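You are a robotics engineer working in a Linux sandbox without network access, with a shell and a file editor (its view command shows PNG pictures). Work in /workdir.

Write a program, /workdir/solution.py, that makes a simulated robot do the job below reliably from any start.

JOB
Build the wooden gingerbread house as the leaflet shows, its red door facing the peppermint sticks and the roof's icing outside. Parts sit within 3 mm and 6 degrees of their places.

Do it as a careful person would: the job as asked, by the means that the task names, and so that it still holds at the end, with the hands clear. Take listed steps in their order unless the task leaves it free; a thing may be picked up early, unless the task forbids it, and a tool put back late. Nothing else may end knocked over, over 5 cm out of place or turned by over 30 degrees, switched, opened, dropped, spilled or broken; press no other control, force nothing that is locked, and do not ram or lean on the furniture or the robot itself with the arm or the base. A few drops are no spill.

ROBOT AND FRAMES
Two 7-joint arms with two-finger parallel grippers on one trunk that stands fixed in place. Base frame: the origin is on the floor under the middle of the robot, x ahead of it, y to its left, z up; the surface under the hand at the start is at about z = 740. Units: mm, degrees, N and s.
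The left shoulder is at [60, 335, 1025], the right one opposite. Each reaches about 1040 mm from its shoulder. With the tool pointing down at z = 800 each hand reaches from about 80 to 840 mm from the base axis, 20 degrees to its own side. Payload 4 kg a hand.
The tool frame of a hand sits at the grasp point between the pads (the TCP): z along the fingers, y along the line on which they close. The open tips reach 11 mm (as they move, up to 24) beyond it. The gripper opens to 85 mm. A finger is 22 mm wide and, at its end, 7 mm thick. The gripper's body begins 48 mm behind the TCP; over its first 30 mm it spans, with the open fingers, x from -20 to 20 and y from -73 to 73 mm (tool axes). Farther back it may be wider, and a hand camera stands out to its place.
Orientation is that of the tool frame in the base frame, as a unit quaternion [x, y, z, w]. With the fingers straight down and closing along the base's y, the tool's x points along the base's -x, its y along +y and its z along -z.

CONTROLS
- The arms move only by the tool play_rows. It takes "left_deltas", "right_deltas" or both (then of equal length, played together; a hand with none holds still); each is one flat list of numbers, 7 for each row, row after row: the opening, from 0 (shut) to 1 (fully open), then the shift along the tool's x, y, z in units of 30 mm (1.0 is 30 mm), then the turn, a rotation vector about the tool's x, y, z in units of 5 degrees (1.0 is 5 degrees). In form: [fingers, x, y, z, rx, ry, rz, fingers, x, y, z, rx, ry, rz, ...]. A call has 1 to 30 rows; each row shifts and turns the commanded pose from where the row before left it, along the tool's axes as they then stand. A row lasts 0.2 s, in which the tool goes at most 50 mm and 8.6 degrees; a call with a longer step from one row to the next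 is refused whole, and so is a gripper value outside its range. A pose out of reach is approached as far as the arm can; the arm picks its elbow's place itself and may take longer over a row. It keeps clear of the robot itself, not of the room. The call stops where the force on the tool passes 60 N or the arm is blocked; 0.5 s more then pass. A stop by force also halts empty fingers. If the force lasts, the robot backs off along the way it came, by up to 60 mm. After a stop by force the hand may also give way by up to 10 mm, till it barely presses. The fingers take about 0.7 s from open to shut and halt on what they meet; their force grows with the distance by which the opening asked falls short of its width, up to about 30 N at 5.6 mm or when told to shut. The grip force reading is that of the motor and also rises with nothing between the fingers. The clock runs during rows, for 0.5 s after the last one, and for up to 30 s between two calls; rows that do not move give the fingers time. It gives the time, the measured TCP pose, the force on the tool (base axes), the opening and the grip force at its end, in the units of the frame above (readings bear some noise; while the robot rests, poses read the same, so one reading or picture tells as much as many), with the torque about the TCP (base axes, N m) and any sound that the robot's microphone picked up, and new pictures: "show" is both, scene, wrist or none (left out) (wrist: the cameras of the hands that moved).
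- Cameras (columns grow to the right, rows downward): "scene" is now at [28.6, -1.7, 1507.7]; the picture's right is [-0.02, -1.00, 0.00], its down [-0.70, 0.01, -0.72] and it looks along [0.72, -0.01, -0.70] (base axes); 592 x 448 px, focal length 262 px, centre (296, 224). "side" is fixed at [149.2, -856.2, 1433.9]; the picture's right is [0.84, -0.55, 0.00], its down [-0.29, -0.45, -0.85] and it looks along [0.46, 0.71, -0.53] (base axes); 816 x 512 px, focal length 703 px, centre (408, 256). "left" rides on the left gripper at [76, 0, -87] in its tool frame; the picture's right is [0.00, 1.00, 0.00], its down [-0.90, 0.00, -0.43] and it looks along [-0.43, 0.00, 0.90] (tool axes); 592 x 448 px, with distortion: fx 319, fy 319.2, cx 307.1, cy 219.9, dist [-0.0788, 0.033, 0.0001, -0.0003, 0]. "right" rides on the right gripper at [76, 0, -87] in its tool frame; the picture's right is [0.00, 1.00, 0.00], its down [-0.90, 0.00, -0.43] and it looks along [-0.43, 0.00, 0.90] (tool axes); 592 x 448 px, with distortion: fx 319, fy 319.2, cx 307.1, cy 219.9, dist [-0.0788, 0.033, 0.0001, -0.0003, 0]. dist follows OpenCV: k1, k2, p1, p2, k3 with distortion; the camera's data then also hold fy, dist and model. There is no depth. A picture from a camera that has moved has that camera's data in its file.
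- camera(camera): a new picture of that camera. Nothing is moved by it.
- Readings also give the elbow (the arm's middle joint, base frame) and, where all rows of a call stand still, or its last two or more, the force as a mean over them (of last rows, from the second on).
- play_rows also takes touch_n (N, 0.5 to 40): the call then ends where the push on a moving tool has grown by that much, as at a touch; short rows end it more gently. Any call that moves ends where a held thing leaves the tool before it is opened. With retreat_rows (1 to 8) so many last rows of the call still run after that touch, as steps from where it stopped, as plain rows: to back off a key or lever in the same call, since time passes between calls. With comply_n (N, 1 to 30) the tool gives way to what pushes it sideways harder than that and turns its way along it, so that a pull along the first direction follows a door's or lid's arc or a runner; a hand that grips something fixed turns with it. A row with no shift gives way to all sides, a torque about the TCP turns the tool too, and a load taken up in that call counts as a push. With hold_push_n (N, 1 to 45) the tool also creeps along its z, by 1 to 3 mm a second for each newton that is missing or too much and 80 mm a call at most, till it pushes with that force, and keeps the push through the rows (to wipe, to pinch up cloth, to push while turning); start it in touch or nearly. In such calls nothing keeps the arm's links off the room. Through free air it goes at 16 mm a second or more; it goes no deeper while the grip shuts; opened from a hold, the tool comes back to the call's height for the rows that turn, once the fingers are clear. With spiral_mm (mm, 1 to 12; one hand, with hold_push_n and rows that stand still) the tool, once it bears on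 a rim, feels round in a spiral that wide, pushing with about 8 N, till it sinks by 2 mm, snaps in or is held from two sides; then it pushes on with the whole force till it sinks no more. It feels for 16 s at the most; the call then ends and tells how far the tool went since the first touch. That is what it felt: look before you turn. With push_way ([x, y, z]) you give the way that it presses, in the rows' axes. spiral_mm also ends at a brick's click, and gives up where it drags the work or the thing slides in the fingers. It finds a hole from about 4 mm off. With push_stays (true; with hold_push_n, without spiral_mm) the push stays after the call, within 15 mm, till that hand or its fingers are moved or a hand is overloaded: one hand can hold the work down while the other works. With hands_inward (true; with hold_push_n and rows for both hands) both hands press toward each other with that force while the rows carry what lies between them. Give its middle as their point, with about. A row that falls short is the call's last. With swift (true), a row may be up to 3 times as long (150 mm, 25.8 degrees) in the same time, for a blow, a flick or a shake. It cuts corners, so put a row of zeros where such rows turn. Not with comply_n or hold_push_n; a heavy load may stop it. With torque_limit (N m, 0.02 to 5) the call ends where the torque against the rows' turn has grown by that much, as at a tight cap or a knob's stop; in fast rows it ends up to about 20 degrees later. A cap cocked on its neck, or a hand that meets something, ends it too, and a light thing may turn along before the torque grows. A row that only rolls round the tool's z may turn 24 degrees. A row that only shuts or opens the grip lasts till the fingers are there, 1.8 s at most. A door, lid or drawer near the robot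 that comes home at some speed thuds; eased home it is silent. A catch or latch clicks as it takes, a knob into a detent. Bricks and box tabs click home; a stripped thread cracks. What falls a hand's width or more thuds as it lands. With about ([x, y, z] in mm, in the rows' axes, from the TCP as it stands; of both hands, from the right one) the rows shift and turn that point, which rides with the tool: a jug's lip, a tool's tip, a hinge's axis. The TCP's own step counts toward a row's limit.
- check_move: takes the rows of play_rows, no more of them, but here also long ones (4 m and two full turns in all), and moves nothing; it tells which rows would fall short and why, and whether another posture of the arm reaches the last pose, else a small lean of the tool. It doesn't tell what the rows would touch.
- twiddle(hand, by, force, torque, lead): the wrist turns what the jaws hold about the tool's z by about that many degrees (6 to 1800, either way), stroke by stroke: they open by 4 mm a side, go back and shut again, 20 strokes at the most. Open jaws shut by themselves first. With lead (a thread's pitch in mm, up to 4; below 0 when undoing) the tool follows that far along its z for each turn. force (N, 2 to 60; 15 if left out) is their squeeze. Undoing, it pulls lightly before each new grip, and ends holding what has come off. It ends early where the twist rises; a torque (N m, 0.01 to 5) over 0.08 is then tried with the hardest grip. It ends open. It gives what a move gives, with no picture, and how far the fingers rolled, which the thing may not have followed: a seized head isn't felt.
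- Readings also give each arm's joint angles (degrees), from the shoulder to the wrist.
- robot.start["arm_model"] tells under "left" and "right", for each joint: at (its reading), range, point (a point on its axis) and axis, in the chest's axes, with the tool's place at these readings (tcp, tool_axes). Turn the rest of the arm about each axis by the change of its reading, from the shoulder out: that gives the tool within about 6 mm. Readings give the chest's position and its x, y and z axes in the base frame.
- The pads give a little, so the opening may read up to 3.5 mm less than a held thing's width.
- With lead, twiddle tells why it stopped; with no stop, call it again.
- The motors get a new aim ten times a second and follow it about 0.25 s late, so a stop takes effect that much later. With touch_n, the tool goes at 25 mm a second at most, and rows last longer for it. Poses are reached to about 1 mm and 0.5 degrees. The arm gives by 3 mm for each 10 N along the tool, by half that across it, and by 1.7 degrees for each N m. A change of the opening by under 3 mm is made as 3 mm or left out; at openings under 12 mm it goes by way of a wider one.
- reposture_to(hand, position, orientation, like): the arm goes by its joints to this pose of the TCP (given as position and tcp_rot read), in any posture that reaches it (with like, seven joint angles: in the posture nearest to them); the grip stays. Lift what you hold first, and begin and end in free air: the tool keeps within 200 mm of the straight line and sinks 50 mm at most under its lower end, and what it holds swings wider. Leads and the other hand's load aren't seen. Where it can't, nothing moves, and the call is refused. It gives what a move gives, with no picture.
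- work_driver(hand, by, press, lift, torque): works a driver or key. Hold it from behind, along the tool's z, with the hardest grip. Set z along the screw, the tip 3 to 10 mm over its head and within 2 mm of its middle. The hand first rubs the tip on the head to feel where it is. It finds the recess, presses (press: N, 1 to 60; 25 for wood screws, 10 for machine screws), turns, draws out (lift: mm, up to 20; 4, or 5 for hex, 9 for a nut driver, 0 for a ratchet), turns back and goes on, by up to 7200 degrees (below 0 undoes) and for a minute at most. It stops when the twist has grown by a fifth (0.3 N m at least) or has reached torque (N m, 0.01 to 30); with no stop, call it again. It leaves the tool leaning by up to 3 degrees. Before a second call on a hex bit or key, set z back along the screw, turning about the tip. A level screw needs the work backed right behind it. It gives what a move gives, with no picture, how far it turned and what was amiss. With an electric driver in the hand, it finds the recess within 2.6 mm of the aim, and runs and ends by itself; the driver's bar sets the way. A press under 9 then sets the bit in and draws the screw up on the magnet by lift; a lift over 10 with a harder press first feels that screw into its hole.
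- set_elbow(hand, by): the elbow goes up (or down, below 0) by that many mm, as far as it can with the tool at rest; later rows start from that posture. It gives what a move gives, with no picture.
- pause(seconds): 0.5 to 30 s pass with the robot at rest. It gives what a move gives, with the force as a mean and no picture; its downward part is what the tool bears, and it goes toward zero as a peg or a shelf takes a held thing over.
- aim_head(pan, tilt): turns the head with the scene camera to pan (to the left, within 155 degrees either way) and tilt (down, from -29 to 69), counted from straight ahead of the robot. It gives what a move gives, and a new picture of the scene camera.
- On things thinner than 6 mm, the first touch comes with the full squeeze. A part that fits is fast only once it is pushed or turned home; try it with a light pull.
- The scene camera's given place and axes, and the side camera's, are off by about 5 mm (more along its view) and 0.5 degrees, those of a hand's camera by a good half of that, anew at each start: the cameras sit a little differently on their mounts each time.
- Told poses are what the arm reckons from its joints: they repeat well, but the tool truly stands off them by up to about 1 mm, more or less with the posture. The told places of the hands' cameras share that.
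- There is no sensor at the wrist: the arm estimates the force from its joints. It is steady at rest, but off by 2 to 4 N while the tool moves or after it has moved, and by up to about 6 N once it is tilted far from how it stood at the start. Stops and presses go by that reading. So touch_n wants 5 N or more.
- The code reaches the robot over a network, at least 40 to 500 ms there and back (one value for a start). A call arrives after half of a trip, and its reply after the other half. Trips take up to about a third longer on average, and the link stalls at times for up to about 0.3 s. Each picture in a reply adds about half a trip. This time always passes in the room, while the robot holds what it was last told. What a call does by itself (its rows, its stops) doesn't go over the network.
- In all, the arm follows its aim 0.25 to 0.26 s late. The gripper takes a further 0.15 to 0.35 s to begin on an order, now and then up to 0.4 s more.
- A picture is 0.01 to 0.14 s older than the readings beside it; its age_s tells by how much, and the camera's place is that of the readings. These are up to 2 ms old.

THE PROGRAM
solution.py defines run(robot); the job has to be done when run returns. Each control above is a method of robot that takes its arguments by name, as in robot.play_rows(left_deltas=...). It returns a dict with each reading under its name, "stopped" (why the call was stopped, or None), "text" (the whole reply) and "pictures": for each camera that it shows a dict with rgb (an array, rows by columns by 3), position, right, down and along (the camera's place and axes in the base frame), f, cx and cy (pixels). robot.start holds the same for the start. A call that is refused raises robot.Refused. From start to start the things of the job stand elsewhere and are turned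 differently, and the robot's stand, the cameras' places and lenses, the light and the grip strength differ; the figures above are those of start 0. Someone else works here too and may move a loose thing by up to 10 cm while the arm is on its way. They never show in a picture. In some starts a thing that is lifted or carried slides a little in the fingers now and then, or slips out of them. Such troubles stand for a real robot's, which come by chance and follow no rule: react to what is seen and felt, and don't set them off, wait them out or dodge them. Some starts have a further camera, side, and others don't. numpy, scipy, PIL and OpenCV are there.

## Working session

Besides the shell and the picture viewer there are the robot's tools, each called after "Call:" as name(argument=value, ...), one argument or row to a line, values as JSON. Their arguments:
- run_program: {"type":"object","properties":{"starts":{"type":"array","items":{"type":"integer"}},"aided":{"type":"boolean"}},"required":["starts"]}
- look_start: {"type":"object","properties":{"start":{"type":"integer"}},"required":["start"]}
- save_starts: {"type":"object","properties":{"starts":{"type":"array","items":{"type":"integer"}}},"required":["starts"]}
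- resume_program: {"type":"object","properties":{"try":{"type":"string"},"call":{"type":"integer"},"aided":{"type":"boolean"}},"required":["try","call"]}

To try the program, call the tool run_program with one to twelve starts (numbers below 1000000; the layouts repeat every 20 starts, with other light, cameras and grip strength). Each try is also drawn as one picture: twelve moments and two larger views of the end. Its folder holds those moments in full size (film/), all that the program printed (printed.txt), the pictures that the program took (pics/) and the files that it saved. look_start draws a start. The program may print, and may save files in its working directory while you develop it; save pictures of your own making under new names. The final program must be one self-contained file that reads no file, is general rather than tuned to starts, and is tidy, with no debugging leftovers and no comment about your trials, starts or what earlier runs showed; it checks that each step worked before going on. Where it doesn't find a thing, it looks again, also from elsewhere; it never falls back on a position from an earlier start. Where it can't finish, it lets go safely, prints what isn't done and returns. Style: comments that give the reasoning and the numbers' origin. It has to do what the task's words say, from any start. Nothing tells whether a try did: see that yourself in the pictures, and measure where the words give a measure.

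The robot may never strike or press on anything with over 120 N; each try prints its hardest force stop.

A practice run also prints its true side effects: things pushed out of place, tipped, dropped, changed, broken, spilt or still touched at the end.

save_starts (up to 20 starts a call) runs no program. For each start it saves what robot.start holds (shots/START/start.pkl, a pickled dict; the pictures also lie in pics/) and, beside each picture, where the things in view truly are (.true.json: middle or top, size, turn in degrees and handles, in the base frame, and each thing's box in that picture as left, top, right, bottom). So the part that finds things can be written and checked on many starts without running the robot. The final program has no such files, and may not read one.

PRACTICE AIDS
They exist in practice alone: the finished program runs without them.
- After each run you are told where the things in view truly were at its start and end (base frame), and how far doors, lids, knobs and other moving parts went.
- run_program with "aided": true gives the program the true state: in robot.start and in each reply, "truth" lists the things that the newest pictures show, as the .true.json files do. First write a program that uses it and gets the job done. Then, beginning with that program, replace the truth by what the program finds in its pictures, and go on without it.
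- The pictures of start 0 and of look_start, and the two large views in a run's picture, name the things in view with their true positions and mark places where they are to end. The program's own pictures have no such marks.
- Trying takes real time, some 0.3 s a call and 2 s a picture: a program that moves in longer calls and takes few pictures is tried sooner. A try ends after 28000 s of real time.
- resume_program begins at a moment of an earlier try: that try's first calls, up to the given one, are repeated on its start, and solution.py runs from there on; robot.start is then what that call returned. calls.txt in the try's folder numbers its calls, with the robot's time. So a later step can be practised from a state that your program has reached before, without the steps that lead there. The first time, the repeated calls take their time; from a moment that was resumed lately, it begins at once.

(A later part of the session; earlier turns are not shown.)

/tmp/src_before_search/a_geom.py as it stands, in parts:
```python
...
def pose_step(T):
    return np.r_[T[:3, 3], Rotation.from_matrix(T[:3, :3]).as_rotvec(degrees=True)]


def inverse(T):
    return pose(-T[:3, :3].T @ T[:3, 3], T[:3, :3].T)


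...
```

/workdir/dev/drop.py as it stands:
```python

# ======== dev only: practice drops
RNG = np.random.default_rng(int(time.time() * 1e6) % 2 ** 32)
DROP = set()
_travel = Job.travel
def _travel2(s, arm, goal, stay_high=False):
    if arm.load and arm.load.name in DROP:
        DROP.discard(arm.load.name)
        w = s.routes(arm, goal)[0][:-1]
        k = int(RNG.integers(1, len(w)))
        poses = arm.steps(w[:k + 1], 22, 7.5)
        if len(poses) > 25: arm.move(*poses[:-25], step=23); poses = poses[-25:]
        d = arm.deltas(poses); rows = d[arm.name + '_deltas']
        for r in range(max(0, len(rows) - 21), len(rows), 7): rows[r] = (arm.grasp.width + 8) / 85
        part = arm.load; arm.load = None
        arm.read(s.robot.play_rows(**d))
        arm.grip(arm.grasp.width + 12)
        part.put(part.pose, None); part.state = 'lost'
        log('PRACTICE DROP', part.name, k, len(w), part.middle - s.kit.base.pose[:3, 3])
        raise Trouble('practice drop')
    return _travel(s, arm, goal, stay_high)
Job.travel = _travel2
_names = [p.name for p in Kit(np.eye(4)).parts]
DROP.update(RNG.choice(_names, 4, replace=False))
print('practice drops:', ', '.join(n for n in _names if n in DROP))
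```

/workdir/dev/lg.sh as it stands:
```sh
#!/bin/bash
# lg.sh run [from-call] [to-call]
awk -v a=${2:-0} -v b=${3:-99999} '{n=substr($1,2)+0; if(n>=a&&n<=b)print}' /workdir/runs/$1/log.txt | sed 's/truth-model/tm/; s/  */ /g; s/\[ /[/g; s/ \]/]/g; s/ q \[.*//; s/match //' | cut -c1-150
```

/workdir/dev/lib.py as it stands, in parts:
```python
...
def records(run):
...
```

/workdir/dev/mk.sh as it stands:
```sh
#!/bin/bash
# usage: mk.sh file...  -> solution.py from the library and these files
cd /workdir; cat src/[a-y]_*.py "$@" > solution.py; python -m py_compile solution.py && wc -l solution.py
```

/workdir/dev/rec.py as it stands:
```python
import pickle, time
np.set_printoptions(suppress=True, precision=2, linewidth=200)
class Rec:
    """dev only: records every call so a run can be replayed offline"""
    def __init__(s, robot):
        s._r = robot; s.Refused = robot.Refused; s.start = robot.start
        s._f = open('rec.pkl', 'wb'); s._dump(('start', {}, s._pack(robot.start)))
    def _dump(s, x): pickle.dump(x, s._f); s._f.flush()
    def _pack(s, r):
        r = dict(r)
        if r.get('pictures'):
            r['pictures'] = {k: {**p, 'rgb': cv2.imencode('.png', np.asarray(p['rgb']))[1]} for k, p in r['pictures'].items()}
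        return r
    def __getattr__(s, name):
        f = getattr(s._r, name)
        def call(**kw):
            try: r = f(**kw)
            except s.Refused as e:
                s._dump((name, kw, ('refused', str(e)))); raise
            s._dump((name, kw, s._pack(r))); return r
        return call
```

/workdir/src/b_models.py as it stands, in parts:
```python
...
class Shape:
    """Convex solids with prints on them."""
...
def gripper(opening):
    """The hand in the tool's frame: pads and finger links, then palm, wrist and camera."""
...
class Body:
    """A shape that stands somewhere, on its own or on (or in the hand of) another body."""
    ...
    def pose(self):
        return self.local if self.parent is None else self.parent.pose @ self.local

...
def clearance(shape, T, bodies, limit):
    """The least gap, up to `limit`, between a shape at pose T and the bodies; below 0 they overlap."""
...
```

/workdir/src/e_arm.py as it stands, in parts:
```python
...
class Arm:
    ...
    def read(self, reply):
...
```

View /workdir/runs/020_start56/film.png

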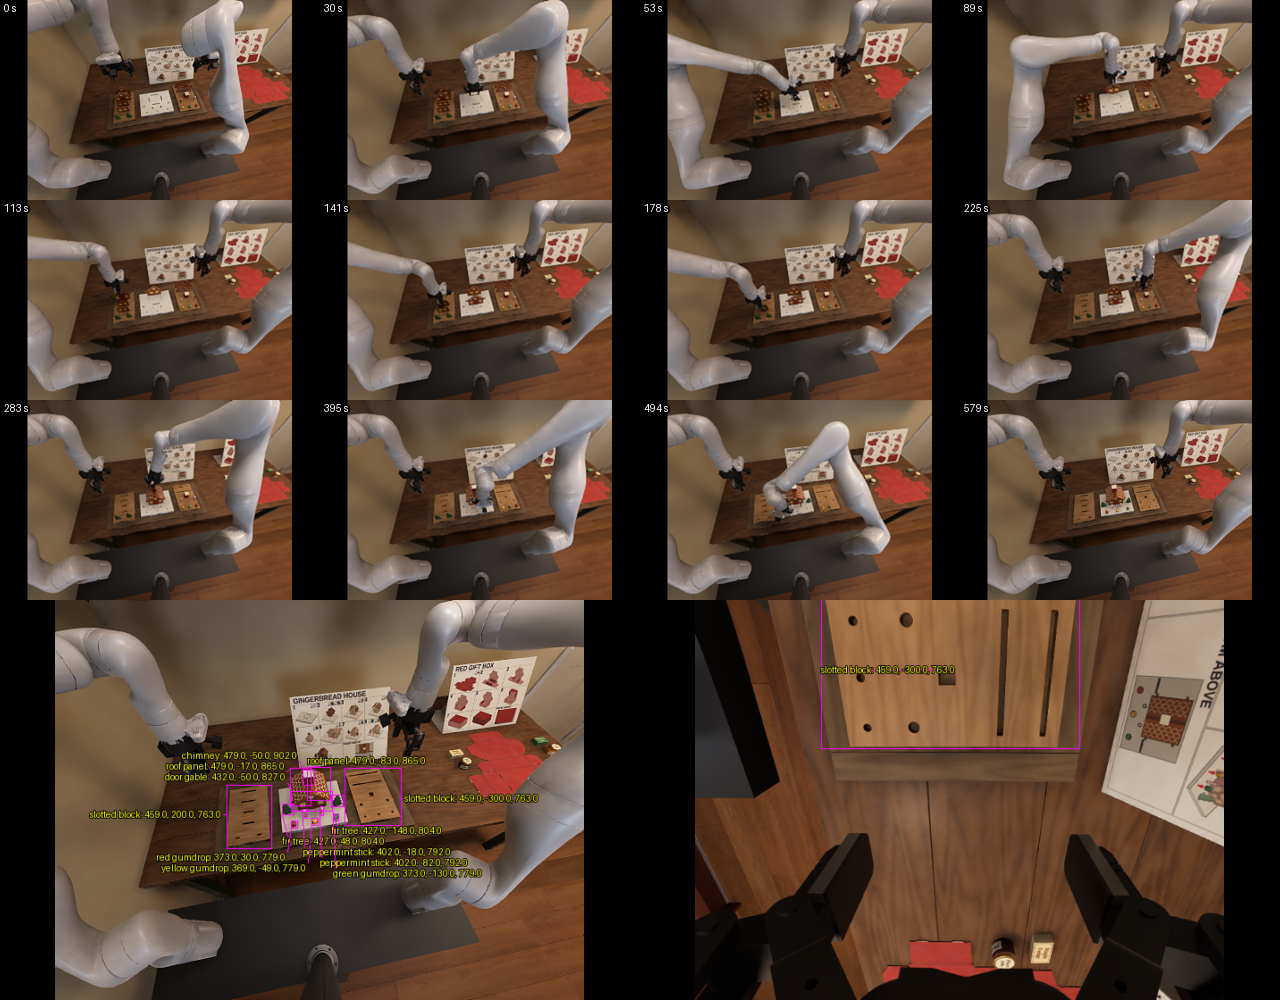

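```bash
cd /workdir && dev/mk.sh dev/rec.py dev/dbg.py dev/drop.py; df -h /workdir | tail -1; du -sh runs
```

```text
2126 solution.py
/dev/vda        252G  4.7G   77G   6% /
3.0G	runs
```

Call:
run_program(
  starts=[32,33,34,35],
  aided=true,
)

```text
start 32: the program ran to its end; ended at 1133 s after 728 calls; force stops 0; side effects: none; picture: runs/021_start32/film.png
truly, at the start (base frame, mm): door gable middle [462.0, 250.0, 825.0], turned -90.0 degrees; window gable middle [514.0, 250.0, 825.0], turned -90.0 degrees; side wall panel middle [414.0, 250.0, 799.0], turned -90.0 degrees; side wall panel middle [364.0, 250.0, 799.0], turned -90.0 degrees; roof panel middle [517.0, -250.0, 801.0], turned -90.0 degrees; roof panel middle [467.0, -250.0, 801.0], turned -90.0 degrees; chimney middle [404.0, -250.0, 792.0], turned -90.0 degrees; fir tree middle [309.0, 290.0, 802.0], turned -90.0 degrees; fir tree middle [309.0, 210.0, 802.0], turned -90.0 degrees; peppermint stick middle [364.0, -195.0, 790.0], turned -90.0 degrees; peppermint stick middle [364.0, -305.0, 790.0], turned -90.0 degrees; red gumdrop middle [309.0, -305.0, 777.0], turned -90.0 degrees; yellow gumdrop middle [309.0, -195.0, 777.0], turned -90.0 degrees; green gumdrop middle [309.0, -250.0, 777.0], turned -90.0 degrees; slotted block middle [409.0, -250.0, 763.0], turned -90.0 degrees; slotted block middle [409.0, 250.0, 763.0], turned -90.0 degrees
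truly, at the end (base frame, mm): door gable middle [382.0, 0.0, 827.0], turned -90.0 degrees; window gable middle [474.0, 0.0, 827.0], turned 90.0 degrees; side wall panel middle [429.0, -50.0, 801.0], turned -180.0 degrees; side wall panel middle [429.0, 50.0, 801.0], turned 180.0 degrees; roof panel middle [429.0, 33.0, 865.0], turned 180.0 degrees; roof panel middle [429.0, -33.0, 865.0], turned 0.0 degrees; chimney middle [429.0, 0.0, 902.0], turned -90.0 degrees; fir tree middle [377.0, -98.0, 804.0], turned -90.0 degrees; fir tree middle [377.0, 99.0, 804.0], turned -90.0 degrees; peppermint stick middle [352.0, 32.0, 792.0], turned 174.0 degrees; peppermint stick middle [352.0, -31.0, 792.0], turned -1.0 degrees; red gumdrop middle [323.0, 80.0, 779.0], turned 66.0 degrees; yellow gumdrop middle [319.0, 0.0, 779.0], turned 0.0 degrees; green gumdrop middle [323.0, -80.0, 779.0], turned 15.0 degrees; slotted block middle [409.0, 250.0, 763.0], turned -90.0 degrees; slotted block middle [409.0, -250.0, 763.0], turned -90.0 degrees
practice drops: window gable, left stick, right stick, red gumdrop
practice drop; trying again
practice drop; trying again
practice drop; trying again
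practice drop; trying again
The house is built.
time 1133 calls 728

start 33: the program ran to its end; ended at 1404 s after 935 calls; force stops 0; side effects: none; picture: runs/021_start33/film.png
truly, at the start (base frame, mm): door gable middle [462.0, 250.0, 825.0], turned -90.0 degrees; window gable middle [514.0, 250.0, 825.0], turned -90.0 degrees; side wall panel middle [414.0, 250.0, 799.0], turned -90.0 degrees; side wall panel middle [364.0, 250.0, 799.0], turned -90.0 degrees; roof panel middle [517.0, -250.0, 801.0], turned -90.0 degrees; roof panel middle [467.0, -250.0, 801.0], turned -90.0 degrees; chimney middle [404.0, -250.0, 792.0], turned -90.0 degrees; fir tree middle [309.0, 290.0, 802.0], turned -90.0 degrees; fir tree middle [309.0, 210.0, 802.0], turned -90.0 degrees; peppermint stick middle [364.0, -195.0, 790.0], turned -90.0 degrees; peppermint stick middle [364.0, -305.0, 790.0], turned -90.0 degrees; red gumdrop middle [309.0, -305.0, 777.0], turned -90.0 degrees; yellow gumdrop middle [309.0, -195.0, 777.0], turned -90.0 degrees; green gumdrop middle [309.0, -250.0, 777.0], turned -90.0 degrees; slotted block middle [409.0, -250.0, 763.0], turned -90.0 degrees; slotted block middle [409.0, 250.0, 763.0], turned -90.0 degrees
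truly, at the end (base frame, mm): door gable middle [382.0, 0.0, 827.0], turned -90.0 degrees; window gable middle [474.0, 0.0, 827.0], turned -90.0 degrees; side wall panel middle [429.0, -50.0, 801.0], turned -180.0 degrees; side wall panel middle [429.0, 50.0, 801.0], turned -180.0 degrees; roof panel middle [429.0, 33.0, 865.0], turned -180.0 degrees; roof panel middle [429.0, -33.0, 865.0], turned 0.0 degrees; chimney middle [429.0, 0.0, 902.0], turned -90.0 degrees; fir tree middle [377.0, -98.0, 804.0], turned -90.0 degrees; fir tree middle [377.0, 98.0, 804.0], turned -90.0 degrees; peppermint stick middle [352.0, 32.0, 792.0], turned -1.0 degrees; peppermint stick middle [352.0, -31.0, 792.0], turned 0.0 degrees; red gumdrop middle [323.0, 81.0, 779.0], turned -30.0 degrees; yellow gumdrop middle [319.0, 0.0, 779.0], turned -171.0 degrees; green gumdrop middle [323.0, -79.0, 779.0], turned 15.0 degrees; slotted block middle [409.0, 250.0, 763.0], turned -90.0 degrees; slotted block middle [401.0, -253.0, 763.0], turned -90.0 degrees
practice drops: window gable, left wall, right tree, yellow gumdrop
practice drop; trying again
practice drop; trying again
the left wall slipped out of the fingers; trying again
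the left elbow would meet the wall; trying again
the left elbow would meet the wall; trying again
the left elbow would meet the wall; trying again
the left elbow would meet the wall; trying again
practice drop; trying again
practice drop; trying again
the yellow gumdrop is not seen in the fingers; trying again
the yellow gumdrop is not seen in the fingers; trying again
the fingers did not get hold of the yellow gumdrop; trying again
the hands cannot meet to pass the yellow gumdrop; trying again
The house is built.
time 1404 calls 935

start 34: the program ran to its end; ended at 1270 s after 890 calls; force stops 0; side effects: none; picture: runs/021_start34/film.png
truly, at the start (base frame, mm): door gable middle [462.0, 300.0, 825.0], turned -90.0 degrees; window gable middle [514.0, 300.0, 825.0], turned -90.0 degrees; side wall panel middle [414.0, 300.0, 799.0], turned -90.0 degrees; side wall panel middle [364.0, 300.0, 799.0], turned -90.0 degrees; roof panel middle [517.0, -200.0, 801.0], turned -90.0 degrees; roof panel middle [467.0, -200.0, 801.0], turned -90.0 degrees; chimney middle [404.0, -200.0, 792.0], turned -90.0 degrees; fir tree middle [309.0, 340.0, 802.0], turned -90.0 degrees; fir tree middle [309.0, 260.0, 802.0], turned -90.0 degrees; peppermint stick middle [364.0, -145.0, 790.0], turned -90.0 degrees; peppermint stick middle [364.0, -255.0, 790.0], turned -90.0 degrees; red gumdrop middle [309.0, -255.0, 777.0], turned -90.0 degrees; yellow gumdrop middle [309.0, -145.0, 777.0], turned -90.0 degrees; green gumdrop middle [309.0, -200.0, 777.0], turned -90.0 degrees; slotted block middle [409.0, 300.0, 763.0], turned -90.0 degrees; slotted block middle [409.0, -200.0, 763.0], turned -90.0 degrees
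truly, at the end (base frame, mm): door gable middle [383.0, 50.0, 827.0], turned -90.0 degrees; window gable middle [474.0, 50.0, 827.0], turned -90.0 degrees; side wall panel middle [429.0, 0.0, 801.0], turned 180.0 degrees; side wall panel middle [429.0, 100.0, 801.0], turned 0.0 degrees; roof panel middle [428.0, 83.0, 865.0], turned 180.0 degrees; roof panel middle [428.0, 17.0, 865.0], turned 0.0 degrees; chimney middle [429.0, 50.0, 902.0], turned -90.0 degrees; fir tree middle [377.0, -48.0, 804.0], turned -90.0 degrees; fir tree middle [377.0, 148.0, 804.0], turned -90.0 degrees; peppermint stick middle [352.0, 82.0, 792.0], turned 0.0 degrees; peppermint stick middle [352.0, 18.0, 792.0], turned 0.0 degrees; red gumdrop middle [323.0, 130.0, 779.0], turned 66.0 degrees; yellow gumdrop middle [319.0, 50.0, 779.0], turned 0.0 degrees; green gumdrop middle [323.0, -30.0, 779.0], turned 15.0 degrees; slotted block middle [409.0, -200.0, 763.0], turned -90.0 degrees; slotted block middle [409.0, 300.0, 763.0], turned -90.0 degrees
practice drops: left wall, left roof panel, right tree, red gumdrop
practice drop; trying again
practice drop; trying again
practice drop; trying again
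practice drop; trying again
the red gumdrop had to be moved clear; trying again
the red gumdrop had to be moved clear; trying again
the left elbow would meet the wall; trying again
the hands cannot meet to pass the red gumdrop; trying again
the hands cannot meet to pass the red gumdrop; trying again
the hands cannot meet to pass the red gumdrop; trying again
The house is built.
time 1270 calls 890

start 35: the program ran to its end; ended at 1035 s after 760 calls; force stops 0; side effects: none; picture: runs/021_start35/film.png
truly, at the start (base frame, mm): door gable middle [562.0, 350.0, 825.0], turned -90.0 degrees; window gable middle [614.0, 350.0, 825.0], turned -90.0 degrees; side wall panel middle [514.0, 350.0, 799.0], turned -90.0 degrees; side wall panel middle [464.0, 350.0, 799.0], turned -90.0 degrees; roof panel middle [617.0, -150.0, 801.0], turned -90.0 degrees; roof panel middle [567.0, -150.0, 801.0], turned -90.0 degrees; chimney middle [504.0, -150.0, 792.0], turned -90.0 degrees; fir tree middle [409.0, 390.0, 802.0], turned -90.0 degrees; fir tree middle [409.0, 310.0, 802.0], turned -90.0 degrees; peppermint stick middle [464.0, -95.0, 790.0], turned -90.0 degrees; peppermint stick middle [464.0, -205.0, 790.0], turned -90.0 degrees; red gumdrop middle [409.0, -205.0, 777.0], turned -90.0 degrees; yellow gumdrop middle [409.0, -95.0, 777.0], turned -90.0 degrees; green gumdrop middle [409.0, -150.0, 777.0], turned -90.0 degrees; slotted block middle [509.0, -150.0, 763.0], turned -90.0 degrees; slotted block middle [509.0, 350.0, 763.0], turned -90.0 degrees
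truly, at the end (base frame, mm): door gable middle [482.0, 100.0, 827.0], turned -90.0 degrees; window gable middle [574.0, 100.0, 827.0], turned -90.0 degrees; side wall panel middle [529.0, 50.0, 801.0], turned 180.0 degrees; side wall panel middle [529.0, 150.0, 801.0], turned 180.0 degrees; roof panel middle [530.0, 133.0, 865.0], turned -180.0 degrees; roof panel middle [530.0, 67.0, 865.0], turned 0.0 degrees; chimney middle [530.0, 100.0, 902.0], turned -90.0 degrees; fir tree middle [477.0, 2.0, 804.0], turned -90.0 degrees; fir tree middle [477.0, 198.0, 804.0], turned -90.0 degrees; peppermint stick middle [452.0, 132.0, 792.0], turned 0.0 degrees; peppermint stick middle [452.0, 68.0, 792.0], turned -10.0 degrees; red gumdrop middle [423.0, 180.0, 779.0], turned -30.0 degrees; yellow gumdrop middle [419.0, 100.0, 779.0], turned 118.0 degrees; green gumdrop middle [423.0, 20.0, 779.0], turned 15.0 degrees; slotted block middle [509.0, -150.0, 763.0], turned -90.0 degrees; slotted block middle [509.0, 350.0, 763.0], turned -90.0 degrees
practice drops: door gable, chimney, right stick, yellow gumdrop
practice drop; trying again
the right roof panel does not go down into the hooks; trying again
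practice drop; trying again
practice drop; trying again
practice drop; trying again
The house is built.
time 1035 calls 760
```

```bash
cd /workdir; grep -n -E 'SIDESTEP|TROUBLE|ELBOW|STOPPED|SOUND|PRACTICE|GRASP w.* lean \[ *-?[1-9]|set_down' runs/021_start33/log.txt | sed 's/  */ /g' | cut -d: -f2- | cut -c1-190 | head -70
```

```text
[51 79] PRACTICE DROP window gable 3 12 [104.83 182.06 87.16]
[51 79] TROUBLE in insert practice drop
[178 265] SOUND ['heard: thud']
[179 266] PRACTICE DROP left wall 9 11 [ 43.82 61.09 167.8 ]
[179 266] TROUBLE in insert practice drop
[225 349] STOPPED stopped in row 25 (left hand): the held thing left the tool; the commanded pose is now the measured one
[225 349] TROUBLE in hand_over the left wall slipped out of the fingers
[267 418] GRASP w 66/84 tip [ -2. -37. 33.] yaw -18 lean [-4. 5.] 
[274 428] SIDESTEP right [14.3 0.9 9.5] left wall
[278 439] ELBOW left 9 18 raised 0 gaps [214. -19.98] [-40. 18.2 -55.4 99.6 15.5 70.4 71. ]
[280 443] ELBOW left 4 9 raised 1 gaps [173.86 -8.43] [-56.4 21.3 -57. 109.3 -9. 60. 136.7]
[282 446] ELBOW left 1 5 raised 1 gaps [152.37 -26.78] [-59.5 24.3 -53.3 113.2 -21.3 60.3 171.3]
[287 450] TROUBLE in hand_over the left elbow would meet the wall
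[294 457] ELBOW left 10 18 raised 0 gaps [225.26 -32.84] [-36.3 17. -50.3 99.4 13.8 70.1 72.6]
[296 462] ELBOW left 4 8 raised 1 gaps [198.83 -31.68] [-51.4 18. -45.7 111.2 -18.4 60.7 152.5]
[301 467] TROUBLE in hand_over the left elbow would meet the wall
[308 474] ELBOW left 10 18 raised 0 gaps [225.41 -33.49] [-36.2 17. -50.5 99.5 14.1 70.2 72.2]
[310 478] ELBOW left 4 8 raised 1 gaps [196.93 -30.3 ] [-51.6 18.3 -46.5 111.1 -18. 60.6 151.6]
[315 483] TROUBLE in hand_over the left elbow would meet the wall
[322 490] ELBOW left 10 18 raised 0 gaps [226.74 -30.13] [-35.9 16.8 -49.8 99.5 13.5 70. 73. ]
[324 495] ELBOW left 4 8 raised 1 gaps [197.31 -31.19] [-51.3 18.3 -46.3 110.9 -17.7 60.8 151.8]
[329 500] TROUBLE in hand_over the left elbow would meet the wall
[332 505] set_down right
[389 610] GRASP w 6/26 tip [-0. -0. 34.] yaw -1 lean [-44. 2.] placing
[518 785] GRASP w 12/30 tip [-0. 1. 25.] yaw -90 lean [-14. 0.] placing
[541 816] GRASP w 12/30 tip [-0. 1. 25.] yaw -90 lean [-14. 0.] placing
[599 890] PRACTICE DROP right tree 2 18 [-103.85 241.6 63.94]
[599 890] TROUBLE in insert practice drop
[680 1012] GRASP w 21/36 tip [ 0. -1. 6.] yaw -90 lean [-12. 0.] placing
[707 1050] GRASP w 21/36 tip [ 0. -1. 6.] yaw -90 lean [-12. 0.] placing
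[714 1062] PRACTICE DROP yellow gumdrop 12 14 [-90.42 -14.21 37.31]
[714 1062] TROUBLE in insert practice drop
[771 1164] TROUBLE in hand_over the yellow gumdrop is not seen in the fingers
[783 1182] TROUBLE in hand_over the yellow gumdrop is not seen in the fingers
[797 1201] GRASP w 21/36 tip [-0. -1. 6.] yaw 175 lean [-43. -7.] placing
[801 1207] TROUBLE in take the fingers did not get hold of the yellow gumdrop
[802 1208] TROUBLE in hand_over the fingers did not get hold of the yellow gumdrop
[805 1214] TROUBLE in hand_over the hands cannot meet to pass the yellow gumdrop
[805 1214] set_down right
[855 1296] GRASP w 21/36 tip [-1. -1. 6.] yaw 179 lean [-41. 4.] placing
[902 1360] GRASP w 21/36 tip [ 0. -1. 6.] yaw -90 lean [-12. 0.] placing
```

```bash
cd /workdir && dev/lg.sh 021_start33 205 235 | grep -v '^.*fit snow' | cut -c1-170; echo ...; dev/lg.sh 021_start33 262 290; echo ...;  dev/lg.sh 021_start33 750 812
```

```text
[207 322] move left at [399.27 -36.23 961.84] err [0.59 -0.51 0.06] 0.11 w 85.3
[211 328] move left at [314.8 -0.79 940.94] err [0.08 -0.6 0.23] 0.28 w 85.3
[213 329] verify left window gable
[213 329] fit window gable 0.84 n 827 [0.37 0.57 -0.45 0.03 -0.1 -0.05] tm [0.47 0.82 0.33] yaw -90.0 tilt 0
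[213 329] -> verify True
[213 329] verify left door gable
[213 329] fit door gable 0.93 n 910 [-0.37 -0.32 -0.55 0.03 0.04 -0.07] tm [-0.04 0.01 0.42] yaw -90.0 tilt 0
[213 329] -> verify True
[213 329] verify left right wall
[213 329] fit right wall 0.84 n 254 [-0.3 -0.53 -0.82 -0.12 0.19 0.01] tm [0.92 -0.33 0.7] yaw -180.0 tilt 0
[213 329] -> verify True
[213 329] -> inspect True
[213 329] fetch left wall
[213 329] loose_grasps left left wall
[215 336] move left at [603.44 169.04 879.46] err [0.16 -0.27 0.6] 0.14 w 23.9
[217 337] fit left wall 0.67 n 195 [0.79 -0.28 0.02 -0.23 -0.1 0.73] tm [-1.54 1.46 0.25] yaw -72.0 tilt 90
[217 337] GRASP w 6/24 tip [0. -24. 50.] yaw 26 lean [0. 0.] 
[217 337] take left left wall
[218 338] move left at [603.23 169.31 873.68] err [-0.81 0.14 -0.21] 0.31 w 23.9
[219 340] move left 10 at [604.63 169.41 838.58] err [0.62 0.2 -0.31] 0.33 w 23.9
[220 341] move left 10 at [603.52 168.52 828.48] err [-0.48 -0.7 -0.41] 0.19 w 23.9
[221 342] move left at [603.52 168.72 829.38] err [0. 0.2 0.9] 0.11 w 6.0
[222 344] move left at [603.92 169.11 850.98] err [0.38 0.42 -0.4] 0.00 w 6.0
[222 344] hand_over left
[225 349] STOPPED stopped in row 25 (left hand): the held thing left the tool; the commanded pose is now the measured one
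[225 349] TROUBLE in hand_over the left wall slipped out of the fingers
[225 349] find left wall
[227 353] move left at [431.41 310.46 1013.31] err [0.74 0.41 -0.37] 0.43 w 0.0
[229 358] move right at [371.44 -90.29 935.73] err [-0.46 0.36 -0.85] 0.18 w 85.3
[233 363] move right at [512.9 -20.23 973.88] err [0.03 0.51 0.11] 0.23 w 85.3
...
[263 408] fit snow base 1.00 n 476 [-0.04 -0.27 -0.61 0. -0. 0.02] tm [-0.23 -0.26 -0.36] yaw -90.0 tilt 0
[263 408] verify right window gable
[263 408] fit window gable 0.93 n 1210 [0.52 0.3 0.41 0.02 0.11 -0.05] tm [0.3 0.47 0.22] yaw -90.0 tilt 0
[263 408] -> verify True
[263 408] verify right door gable
[263 408] fit door gable 0.88 n 946 [-0.44 -0.2 0.22 0.06 -0.3 -0.13] tm [-0.28 -0.16 0.42] yaw -90.0 tilt 0
[263 408] -> verify True
[263 408] verify right right wall
[263 408] fit right wall 0.96 n 268 [-0.43 -0.24 -0.15 -0.16 0.41 0.] tm [0.31 -0.51 0.79] yaw -180.0 tilt 0
[263 408] -> verify True
[263 408] -> inspect True
[263 408] fetch left wall
[263 408] loose_grasps right left wall
[265 417] move right at [547.85 -108.34 826.24] err [-0.22 -0.02 -0.6] 0.25 w 85.3
[267 418] fit left wall 0.70 n 492 [0.02 0.33 -0.65 -0.18 -0.94 0.12] tm [-0.08 -0.94 0.64] yaw -20.0 tilt 84
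[267 418] GRASP w 66/84 tip [-2. -37. 33.] yaw -18 lean [-4. 5.] 
[267 418] take right left wall
[268 419] move right at [546.48 -108.26 822.18] err [-0.36 -0.13 0.32] 0.21 w 85.3
[269 421] move right 10 at [543.78 -110.76 787.08] err [-0.3 0.01 0.01] 0.21 w 85.3
[270 423] move right 10 at [543.48 -111.76 776.78] err [0.19 -0.23 -0.35] 0.55 w 85.3
[271 424] move right at [543.58 -111.76 777.08] err [0.1 0. 0.3] 0.00 w 66.0
[272 426] move right at [545.88 -110.06 799.18] err [0.55 0.01 0.23] 0.00 w 66.0
[272 426] hand_over right
[274 428] move right at [560.18 -109.16 808.68] err [-0.7 0.9 -0.5] 0.00 w 66.0
[274 428] SIDESTEP right [14.3 0.9 9.5] left wall
[277 439] move right at [373.68 142.24 928.38] err [0.01 -0.77 -0.03] 0.36 w 66.0
[278 439] ELBOW left 9 18 raised 0 gaps [214. -19.98] [-40. 18.2 -55.4 99.6 15.5 70.4 71.]
[280 443] ELBOW left 4 9 raised 1 gaps [173.86 -8.43] [-56.4 21.3 -57. 109.3 -9. 60. 136.7]
[282 446] ELBOW left 1 5 raised 1 gaps [152.37 -26.78] [-59.5 24.3 -53.3 113.2 -21.3 60.3 171.3]
[287 450] TROUBLE in hand_over the left elbow would meet the wall
[289 454] move left at [430.91 309.96 1013.61] err [0.24 -0.09 -0.07] 0.45 w 22.1
[290 455] hand_over right
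...
[750 1120] fit snow base 1.00 n 385 [-0.06 1.05 0.55 0. -0. 0.13] tm [-0.15 -0.36 -0.41] yaw -90.0 tilt 0
[750 1120] verify right window gable
[750 1120] fit window gable 0.94 n 359 [0.39 0.2 -0.03 0.1 -0.11 0.14] tm [0.25 0.3 0.61] yaw -90.0 tilt 0
[750 1120] -> verify True
[750 1120] verify right door gable
[750 1120] fit door gable 0.86 n 392 [-0.45 -0.49 0.27 0.1 -0.34 0.02] tm [-0.19 0.04 0.33] yaw -90.0 tilt 0
[750 1120] -> verify True
[750 1120] verify right right roof panel
[750 1120] fit right roof panel 0.92 n 762 [-0.67 0.49 0.19 0.12 -0.13 0.08] tm [0.56 -0.04 -0.12] yaw 0.0 tilt 50
[750 1120] -> verify True
[750 1120] verify right left roof panel
[750 1120] fit left roof panel 0.95 n 1285 [-0.27 -0.74 0.62 -0.18 -0.29 0.05] tm [0.41 0.29 -0.09] yaw -180.0 tilt 50
[750 1120] -> verify True
[750 1120] verify right chimney
[750 1120] fit chimney 0.87 n 337 [-1.02 -0.3 -0.55 0.13 0.67 0.72] tm [0.89 0.13 0.88] yaw -90.0 tilt 0
[750 1120] -> verify True
[750 1120] verify right left stick
[750 1120] fit left stick 0.81 n 102 [0.03 0.72 0.71 0.14 -0.08 -0.2] tm [0.38 -0.68 0.14] yaw -1.0 tilt 0
[750 1120] -> verify True
[750 1120] verify right right stick
[750 1120] fit right stick 0.84 n 93 [0.19 0.01 0.23 -0.12 0.11 -0.17] tm [0.05 0.16 0.63] yaw 0.0 tilt 0
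[750 1120] -> verify True
[750 1120] verify right left tree
[750 1120] fit left tree 0.97 n 135 [-0.2 0.24 0.3 -0.12 0.25 0.06] tm [-0.55 -0.73 0.63] yaw -90.0 tilt 0
[750 1120] -> verify True
[750 1120] verify right right tree
[750 1120] fit right tree 0.90 n 126 [-0.02 0.49 0.14 -0.02 0.33 -0.06] tm [0.43 -0. 0.82] yaw -90.0 tilt 0
[750 1120] -> verify True
[750 1120] verify right red gumdrop
[750 1120] fit red gumdrop 1.00 n 75 [0.04 0.34 1.23 0. -0.21 -0.09] tm [-0.37 -0.03 -0.14] yaw -30.0 tilt 0
[750 1120] -> verify True
[750 1120] -> inspect True
[750 1120] fetch yellow gumdrop
[750 1120] loose_grasps right yellow gumdrop
[753 1133] move right at [232.56 -50.09 816.75] err [0.03 0.21 0.63] 0.27 w 39.3
[755 1134] fit yellow gumdrop 0.48 n 83 [-0.38 -0.03 0.21 -0.02 -0.02 -0.3] tm [0.84 0.56 0.42] yaw -87.0 tilt 94
[755 1134] GRASP w 22/40 tip [-8. -1. 7.] yaw 2 lean [-0. 3.] 
[755 1134] take right yellow gumdrop
[756 1135] move right at [232.48 -50.46 811.75] err [0.21 -0.15 0.62] 0.24 w 39.3
[757 1137] move right 10 at [231.18 -50.16 775.65] err [0.77 0.22 -0.52] 0.24 w 39.3
[758 1138] move right 10 at [229.28 -50.56 765.85] err [-0.6 -0.16 -0.34] 0.36 w 39.3
[759 1140] move right at [229.28 -50.56 766.05] err [0. 0. 0.2] 0.00 w 21.6
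[760 1141] move right at [230.78 -50.66 788.15] err [0.33 -0.04 0.13] 0.17 w 21.6
[760 1141] hand_over right
[764 1151] move right at [347.28 -138.26 916.45] err [-0.28 0.73 0.31] 0.39 w 21.6
[766 1156] move left at [345.52 -47.8 985.87] err [-0.53 -0.23 -0.01] 0.28 w 35.9
[770 1158] best yellow gumdrop 0.47 n 126 at [346.86 -128.3 903.89] tilt 49 tm [0.14 -0.7 0.11] yaw 17.0 tilt 49
[770 1158] best yellow gumdrop 0.44 n 126 at [346.56 -128.16 903.88] tilt 49 tm [0.44 -0.84 0.12] yaw 17.0 tilt 49
[770 1158] best yellow gumdrop 0.44 n 124 at [346.78 -128.23 903.9] tilt 49 tm [0.22 -0.77 0.1] yaw 17.0 tilt 49
[771 1164] move left at [345.14 -5.84 1028.1] err [-0.67 -0.02 0.17] 0.31 w 35.9
[771 1164] TROUBLE in hand_over the yellow gumdrop is not seen in the fingers
[773 1168] move left at [431.72 309.93 1013.18] err [1.06 -0.12 -0.51] 0.46 w 35.9
[773 1168] hand_over right
[776 1170] move right at [347.97 -138.77 916.15] err [0.41 0.22 0.] 0.29 w 21.6
[778 1174] move left at [346.87 -48.54 985.19] err [-0.56 0.15 -1.2] 0.17 w 35.9
[782 1177] best yellow gumdrop 0.42 n 129 at [348.79 -129.69 903.65] tilt 49 tm [0.21 0.69 0.35] yaw 17.0 tilt 49
[782 1177] best yellow gumdrop 0.45 n 127 at [348.81 -129.75 903.66] tilt 49 tm [0.19 0.75 0.34] yaw 17.0 tilt 49
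[782 1177] best yellow gumdrop 0.44 n 126 at [348.78 -129.74 903.66] tilt 49 tm [0.22 0.74 0.34] yaw 17.0 tilt 49
[783 1182] move left at [346.91 -6.39 1027.66] err [-0.03 0.54 -0.38] 0.28 w 35.9
[783 1182] TROUBLE in hand_over the yellow gumdrop is not seen in the fingers
[785 1186] move left at [431.1 309.7 1012.94] err [0.43 -0.35 -0.75] 0.23 w 35.9
[785 1186] hand_over right
[788 1188] move right at [347.93 -139.46 915.93] err [0.38 -0.46 -0.22] 0.28 w 21.6
[790 1192] move left at [345.64 -49.77 985.15] err [-0.91 -0.61 -0.72] 0.44 w 35.9
[794 1194] best yellow gumdrop 0.49 n 126 at [347.56 -129.18 903.76] tilt 48 tm [0.44 -0.82 0.24] yaw 17.0 tilt 49
[794 1194] best yellow gumdrop 0.45 n 128 at [346.86 -129.06 903.79] tilt 48 tm [1.14 -0.94 0.21] yaw 17.0 tilt 49
[794 1194] best yellow gumdrop 0.53 n 125 at [346.62 -129.02 903.81] tilt 48 tm [1.38 -0.98 0.19] yaw 17.0 tilt 49
[795 1200] move left at [337.42 -79.98 954.76] err [-0.36 1.04 0.16] 0.19 w 35.9
[797 1201] fit yellow gumdrop 0.53 n 142 [0.15 -0.11 -0.07 0.28 -0. 0.09] tm [1.48 -0.81 0.18] yaw 17.0 tilt 49
[797 1201] fit yellow gumdrop 0.82 n 40 [-0.67 0.1 -0.06 -0. -0. -0.] tm [2.16 -0.8 0.18] yaw 17.0 tilt 49
[797 1201] GRASP w 21/36 tip [-0. -1. 6.] yaw 175 lean [-43. -7.] placing
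[797 1201] take left yellow gumdrop
[798 1202] move left at [337.11 -82.23 953.86] err [0.45 -1.06 -0.68] 0.09 w 35.9
[799 1204] move left 10 at [341.37 -105.15 929.95] err [0.84 -0.13 0.73] 0.23 w 35.9
[800 1206] move left 10 TOUCH at [341.85 -107.65 926.75] err [0.21 4.19 4.77] 0.42 w 35.9
[801 1207] move left at [334.64 -77.71 957.66] err [-1.47 0.05 -0.5] 0.26 w 35.9
[801 1207] TROUBLE in take the fingers did not get hold of the yellow gumdrop
[802 1208] move left at [328.8 -37.19 1001.57] err [0.76 -0.18 0.33] 0.16 w 35.9
[802 1208] TROUBLE in hand_over the fingers did not get hold of the yellow gumdrop
[804 1213] move left at [431.57 309.97 1011.65] err [0.91 -0.08 -2.04] 0.47 w 35.9
[805 1214] hand_over right
[805 1214] TROUBLE in hand_over the hands cannot meet to pass the yellow gumdrop
[805 1214] set_down right
[807 1218] move right at [410.53 -262.69 821.04] err [1.32 -2.99 -1.61] 0.15 w 21.6
[808 1220] move right 6 TOUCH at [410.83 -262.19 796.54] err [0.3 0.5 31.52] 0.08 w 21.6
[809 1221] move right at [411.03 -262.19 796.84] err [0.2 0. 0.3] 0.08 w 40.0
[810 1222] move right at [410.03 -297.59 833.24] err [-0.64 -0.41 0.69] 0.15 w 40.0
[810 1222] inspect
[812 1226] move right at [483.33 2.01 940.14] err [0.23 1.66 -0.07] 0.27 w 85.3
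```

```bash
cd /workdir && cat > /tmp/q.py <<'EOF'
exec(open('/workdir/dev/lib.py').read())
R=records('021_start33'); last=None
for i,(n,kw,r) in enumerate(R):
    if isinstance(r,dict):
        for t in r.get('truth') or []:
            if 'slotted' in t['name'] and t['centre'][1]<0 and r.get('pictures'):
                c=tuple(np.round(t['centre'],0))
                if c!=last: print(i,n,c); last=c
        if i in range(797,812) and 'left_force' in r: print(i,n,r['left_force'],r['right_force'],r['stopped'])
EOF
python /tmp/q.py | sed 's/np.float64//g'; cat dev/pv.py | head -20
```

```text
0 start ((409.0), (-250.0), (763.0))
798 play_rows [2.0, 1.2, 0.8] [0.5, 2.5, 0.1] None
799 play_rows [0.4, 1.6, -0.1] [0.8, 2.4, 0.0] None
800 play_rows [0.9, 2.0, 0.9] [1.4, 1.2, -1.3] stopped in row 3 (left hand): the force on the tool changed by as much as was asked (hand on the other arm); the commanded pose now lies on the row's line, as far along as the tool got
801 play_rows [1.4, 1.1, -1.0] [1.8, 2.2, -0.6] None
802 play_rows [1.4, 0.0, 0.1] [1.9, 2.4, -0.6] None
804 play_rows [0.5, -0.9, 0.0] [1.1, 1.6, 0.0] None
805 reposture_to [1.6, 0.2, -0.9] [1.2, 1.5, 0.1] None
807 play_rows [0.9, -0.2, -0.5] [0.9, 4.9, -1.6] None
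808 play_rows [0.7, -0.2, -0.3] [0.5, 4.3, 2.2] stopped in row 7 (right hand): the force on the tool changed by as much as was asked; the commanded pose now lies on the row's line, as far along as the tool got
809 play_rows [0.9, -0.2, -0.1] [0.7, 4.7, 1.6] None
810 play_rows [0.8, -0.3, -0.4] [0.1, 2.8, -0.1] None
826 camera ((401.0), (-253.0), (763.0))
# pv.py run out call... : montage of the pictures of these calls
exec(open('/workdir/dev/lib.py').read())
import sys
R=records(sys.argv[1]); ims=[]
for c in sys.argv[3:]:
    for cam,p in R[int(c)][2]['pictures'].items(): ims.append(label(p['rgb'][:,:,::-1].copy(),f'{c} {cam}'))
mont(ims,3,sys.argv[2])
```

```bash
cd /workdir && cat > /tmp/q.py <<'EOF'
exec(open('/workdir/dev/lib.py').read())
R=records('021_start33')
r=R[800][2]
T={a:pose(r[a+'_position'],Rotation.from_quat(r[a+'_tcp_rot']).as_matrix()) for a in ('left','right')}
print(r['left_grip_width'],r['right_grip_width'], pose_step(inverse(T['left'])@T['right']))
L,Rr=gripper(36),gripper(22)
for i,s in enumerate(L.solids):
    for j,t in enumerate(Rr.solids):
        g=clearance(Shape([s]),T['left'],[Body('',Shape([t]),T['right'])],10)
        if g<8: print(i,j,round(g,1))
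EOF
python /tmp/q.py; python dev/pv.py 021_start33 /tmp/a.png 792 794 797; grep -n -E 'SIDESTEP|TROUBLE|ELBOW|STOPPED|PRACTICE|set_down|GRASP.* $|CHECK' runs/021_start34/log.txt | sed 's/  */ /g' | cut -d: -f2- | cut -c1-190 | tail -40
```

```text
35.9 21.6 [  3.45  16.08  33.41  64.8  -67.34  60.58]
0 0 0.4
0 1 2.6
0 2 3.7
0 4 3.6
0 5 5.2
0 6 6.2
0 7 4.8
1 1 7.7
2 0 7.6
2 1 6.3
2 4 5.6
2 5 7.7
2 6 2.3
2 7 7.7
[617 902] CHECK left hand would fall short: row 6, 7 (row 6: joint 4 at its end (1 is at the shoulder); short by 41.0 mm and 0.0 degrees; no clear posture reaches the last pose from here; it
[618 902] CHECK left hand would fall short: row 3, 4 (row 3: joint 4 at its end (1 is at the shoulder); short by 40.0 mm and 0.0 degrees; no clear posture reaches the last pose from here; it
[619 902] CHECK left hand would fall short: row 9, 10 (row 9: joint 4 at its end (1 is at the shoulder); short by 40.0 mm and 0.0 degrees; no clear posture reaches the last pose from here; i
[620 902] CHECK left hand would fall short: row 5, 6, 7 (row 5: joint 4 at its end (1 is at the shoulder); short by 13.0 mm and 24.0 degrees; no clear posture reaches the last pose from here
[621 902] CHECK left hand would fall short: row 2, 3, 4 (row 2: joint 4 at its end (1 is at the shoulder); short by 18.0 mm and 9.0 degrees; no clear posture reaches the last pose from here;
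[622 902] CHECK left hand would fall short: row 7, 8, 9, 10 (row 7: joint 4 at its end (1 is at the shoulder); short by 9.0 mm and 26.0 degrees; no clear posture reaches the last pose from h
[623 902] CHECK left hand would fall short: row 6, 7 (row 6: joint 4 at its end (1 is at the shoulder); short by 128.0 mm and 0.0 degrees; no clear posture reaches the last pose from here; i
[624 902] CHECK left hand would fall short: row 3, 4 (row 3: joint 4 at its end (1 is at the shoulder); short by 111.0 mm and 0.0 degrees; no clear posture reaches the last pose from here; i
[625 902] CHECK left hand would fall short: row 9, 10 (row 9: joint 4 at its end (1 is at the shoulder); short by 110.0 mm and 0.0 degrees; no clear posture reaches the last pose from here; 
[626 902] CHECK left hand would fall short: row 4, 5, 6, 7 (row 4: joint 4 at its end (1 is at the shoulder); short by 12.0 mm and 23.0 degrees; no clear posture reaches the last pose from h
[627 902] CHECK left hand would fall short: row 3, 4, 5 (row 3: joint 4 at its end (1 is at the shoulder); short by 31.0 mm and 22.0 degrees; no clear posture reaches the last pose from here
[628 902] CHECK left hand would fall short: row 5, 6, 7, 8, 9, 10 (row 5: joint 4 at its end (1 is at the shoulder); short by 4.0 mm and 13.0 degrees; no clear posture reaches the last pose 
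[629 902] CHECK left hand would fall short: row 3, 4 (row 3: joint 4 at its end (1 is at the shoulder); short by 18.0 mm and 0.0 degrees; no clear posture reaches the last pose from here; it
[630 902] CHECK left hand would fall short: row 9, 10 (row 9: joint 4 at its end (1 is at the shoulder); short by 17.0 mm and 0.0 degrees; no clear posture reaches the last pose from here; i
[636 932] TROUBLE in drag the red gumdrop had to be moved clear
[636 932] TROUBLE in fetch the red gumdrop had to be moved clear
[657 956] CHECK left hand would fall short: row 6 (row 6: joint 4 at its end (1 is at the shoulder); short by 10.0 mm and 0.0 degrees; no clear posture reaches the last pose from here; it do
[662 961] CHECK left hand would fall short: row 4, 5 (row 4: joint 7 at its end (1 is at the shoulder); short by 102.0 mm and 0.0 degrees; another posture of the arm reaches the last pose)
[663 961] CHECK left hand would fall short: row 3, 4, 5 (row 3: joint 4 at its end (1 is at the shoulder); short by 1.0 mm and 13.0 degrees; no clear posture reaches the last pose from here;
[668 978] GRASP w 32/50 tip [-3. 9. 4.] yaw 150 lean [ -5. -14.] 
[675 987] CHECK left hand would fall short: row 6, 7, 8 (row 6: joint 1, 7 at its end (1 is at the shoulder); short by 2.0 mm and 5.0 degrees; another posture of the arm reaches the last pos
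[676 987] CHECK left hand would fall short: row 7, 8 (row 7: joint 1, 7 at its end (1 is at the shoulder); short by 8.0 mm and 16.0 degrees; another posture of the arm reaches the last pose)
[677 987] CHECK left hand would fall short: row 7, 8 (row 7: joint 1, 7 at its end (1 is at the shoulder); short by 6.0 mm and 14.0 degrees; another posture of the arm reaches the last pose)
[678 987] CHECK left hand would fall short: row 7, 8 (row 7: joint 1, 7 at its end (1 is at the shoulder); short by 7.0 mm and 12.0 degrees; another posture of the arm reaches the last pose)
[679 987] CHECK left hand would fall short: row 7, 8 (row 7: joint 1, 7 at its end (1 is at the shoulder); short by 7.0 mm and 11.0 degrees; another posture of the arm reaches the last pose)
[681 987] CHECK left hand would fall short: row 4, 5, 6, 7, 8, 9 (row 4: joint 4 at its end (1 is at the shoulder); short by 7.0 mm and 14.0 degrees; another posture of the arm reaches the l
[682 987] CHECK left hand would fall short: row 5, 6, 7, 8, 9 (row 5: joint 4 at its end (1 is at the shoulder); short by 3.0 mm and 7.0 degrees; another posture of the arm reaches the last 
[683 987] CHECK left hand would fall short: row 6, 7, 8, 9 (row 6: joint 4, 7 at its end (1 is at the shoulder); short by 2.0 mm and 6.0 degrees; another posture of the arm reaches the last 
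[684 987] CHECK left hand would fall short: row 7, 8, 9 (row 7: joint 1, 4, 7 at its end (1 is at the shoulder); short by 8.0 mm and 16.0 degrees; another posture of the arm reaches the last
[685 987] CHECK left hand would fall short: row 7, 8, 9 (row 7: joint 1, 7 at its end (1 is at the shoulder); short by 8.0 mm and 15.0 degrees; another posture of the arm reaches the last po
[687 987] ELBOW left 7 18 raised 0 gaps [458.28 17.29] [-123.8 -16. -148.5 139.3 -29.3 13.7 30.8]
[698 1007] GRASP w 22/38 tip [ 2. 7. 11.] yaw -152 lean [44. 19.] 
[730 1050] TROUBLE in take the fingers did not get hold of the red gumdrop
[730 1050] ELBOW left 1 2 raised 0 gaps [137.95 77.89] [-35.8 56.6 -81.6 131.2 11.3 2.1 153.1]
[735 1055] TROUBLE in hand_over the left elbow would meet the wall
[738 1060] TROUBLE in hand_over the hands cannot meet to pass the red gumdrop
[738 1060] TROUBLE in hand_over the hands cannot meet to pass the red gumdrop
[738 1060] TROUBLE in hand_over the hands cannot meet to pass the red gumdrop
[738 1060] set_down right
[771 1122] GRASP w 8/26 tip [ -8. 2. -13.] yaw -103 lean [-3. 1.] 
```

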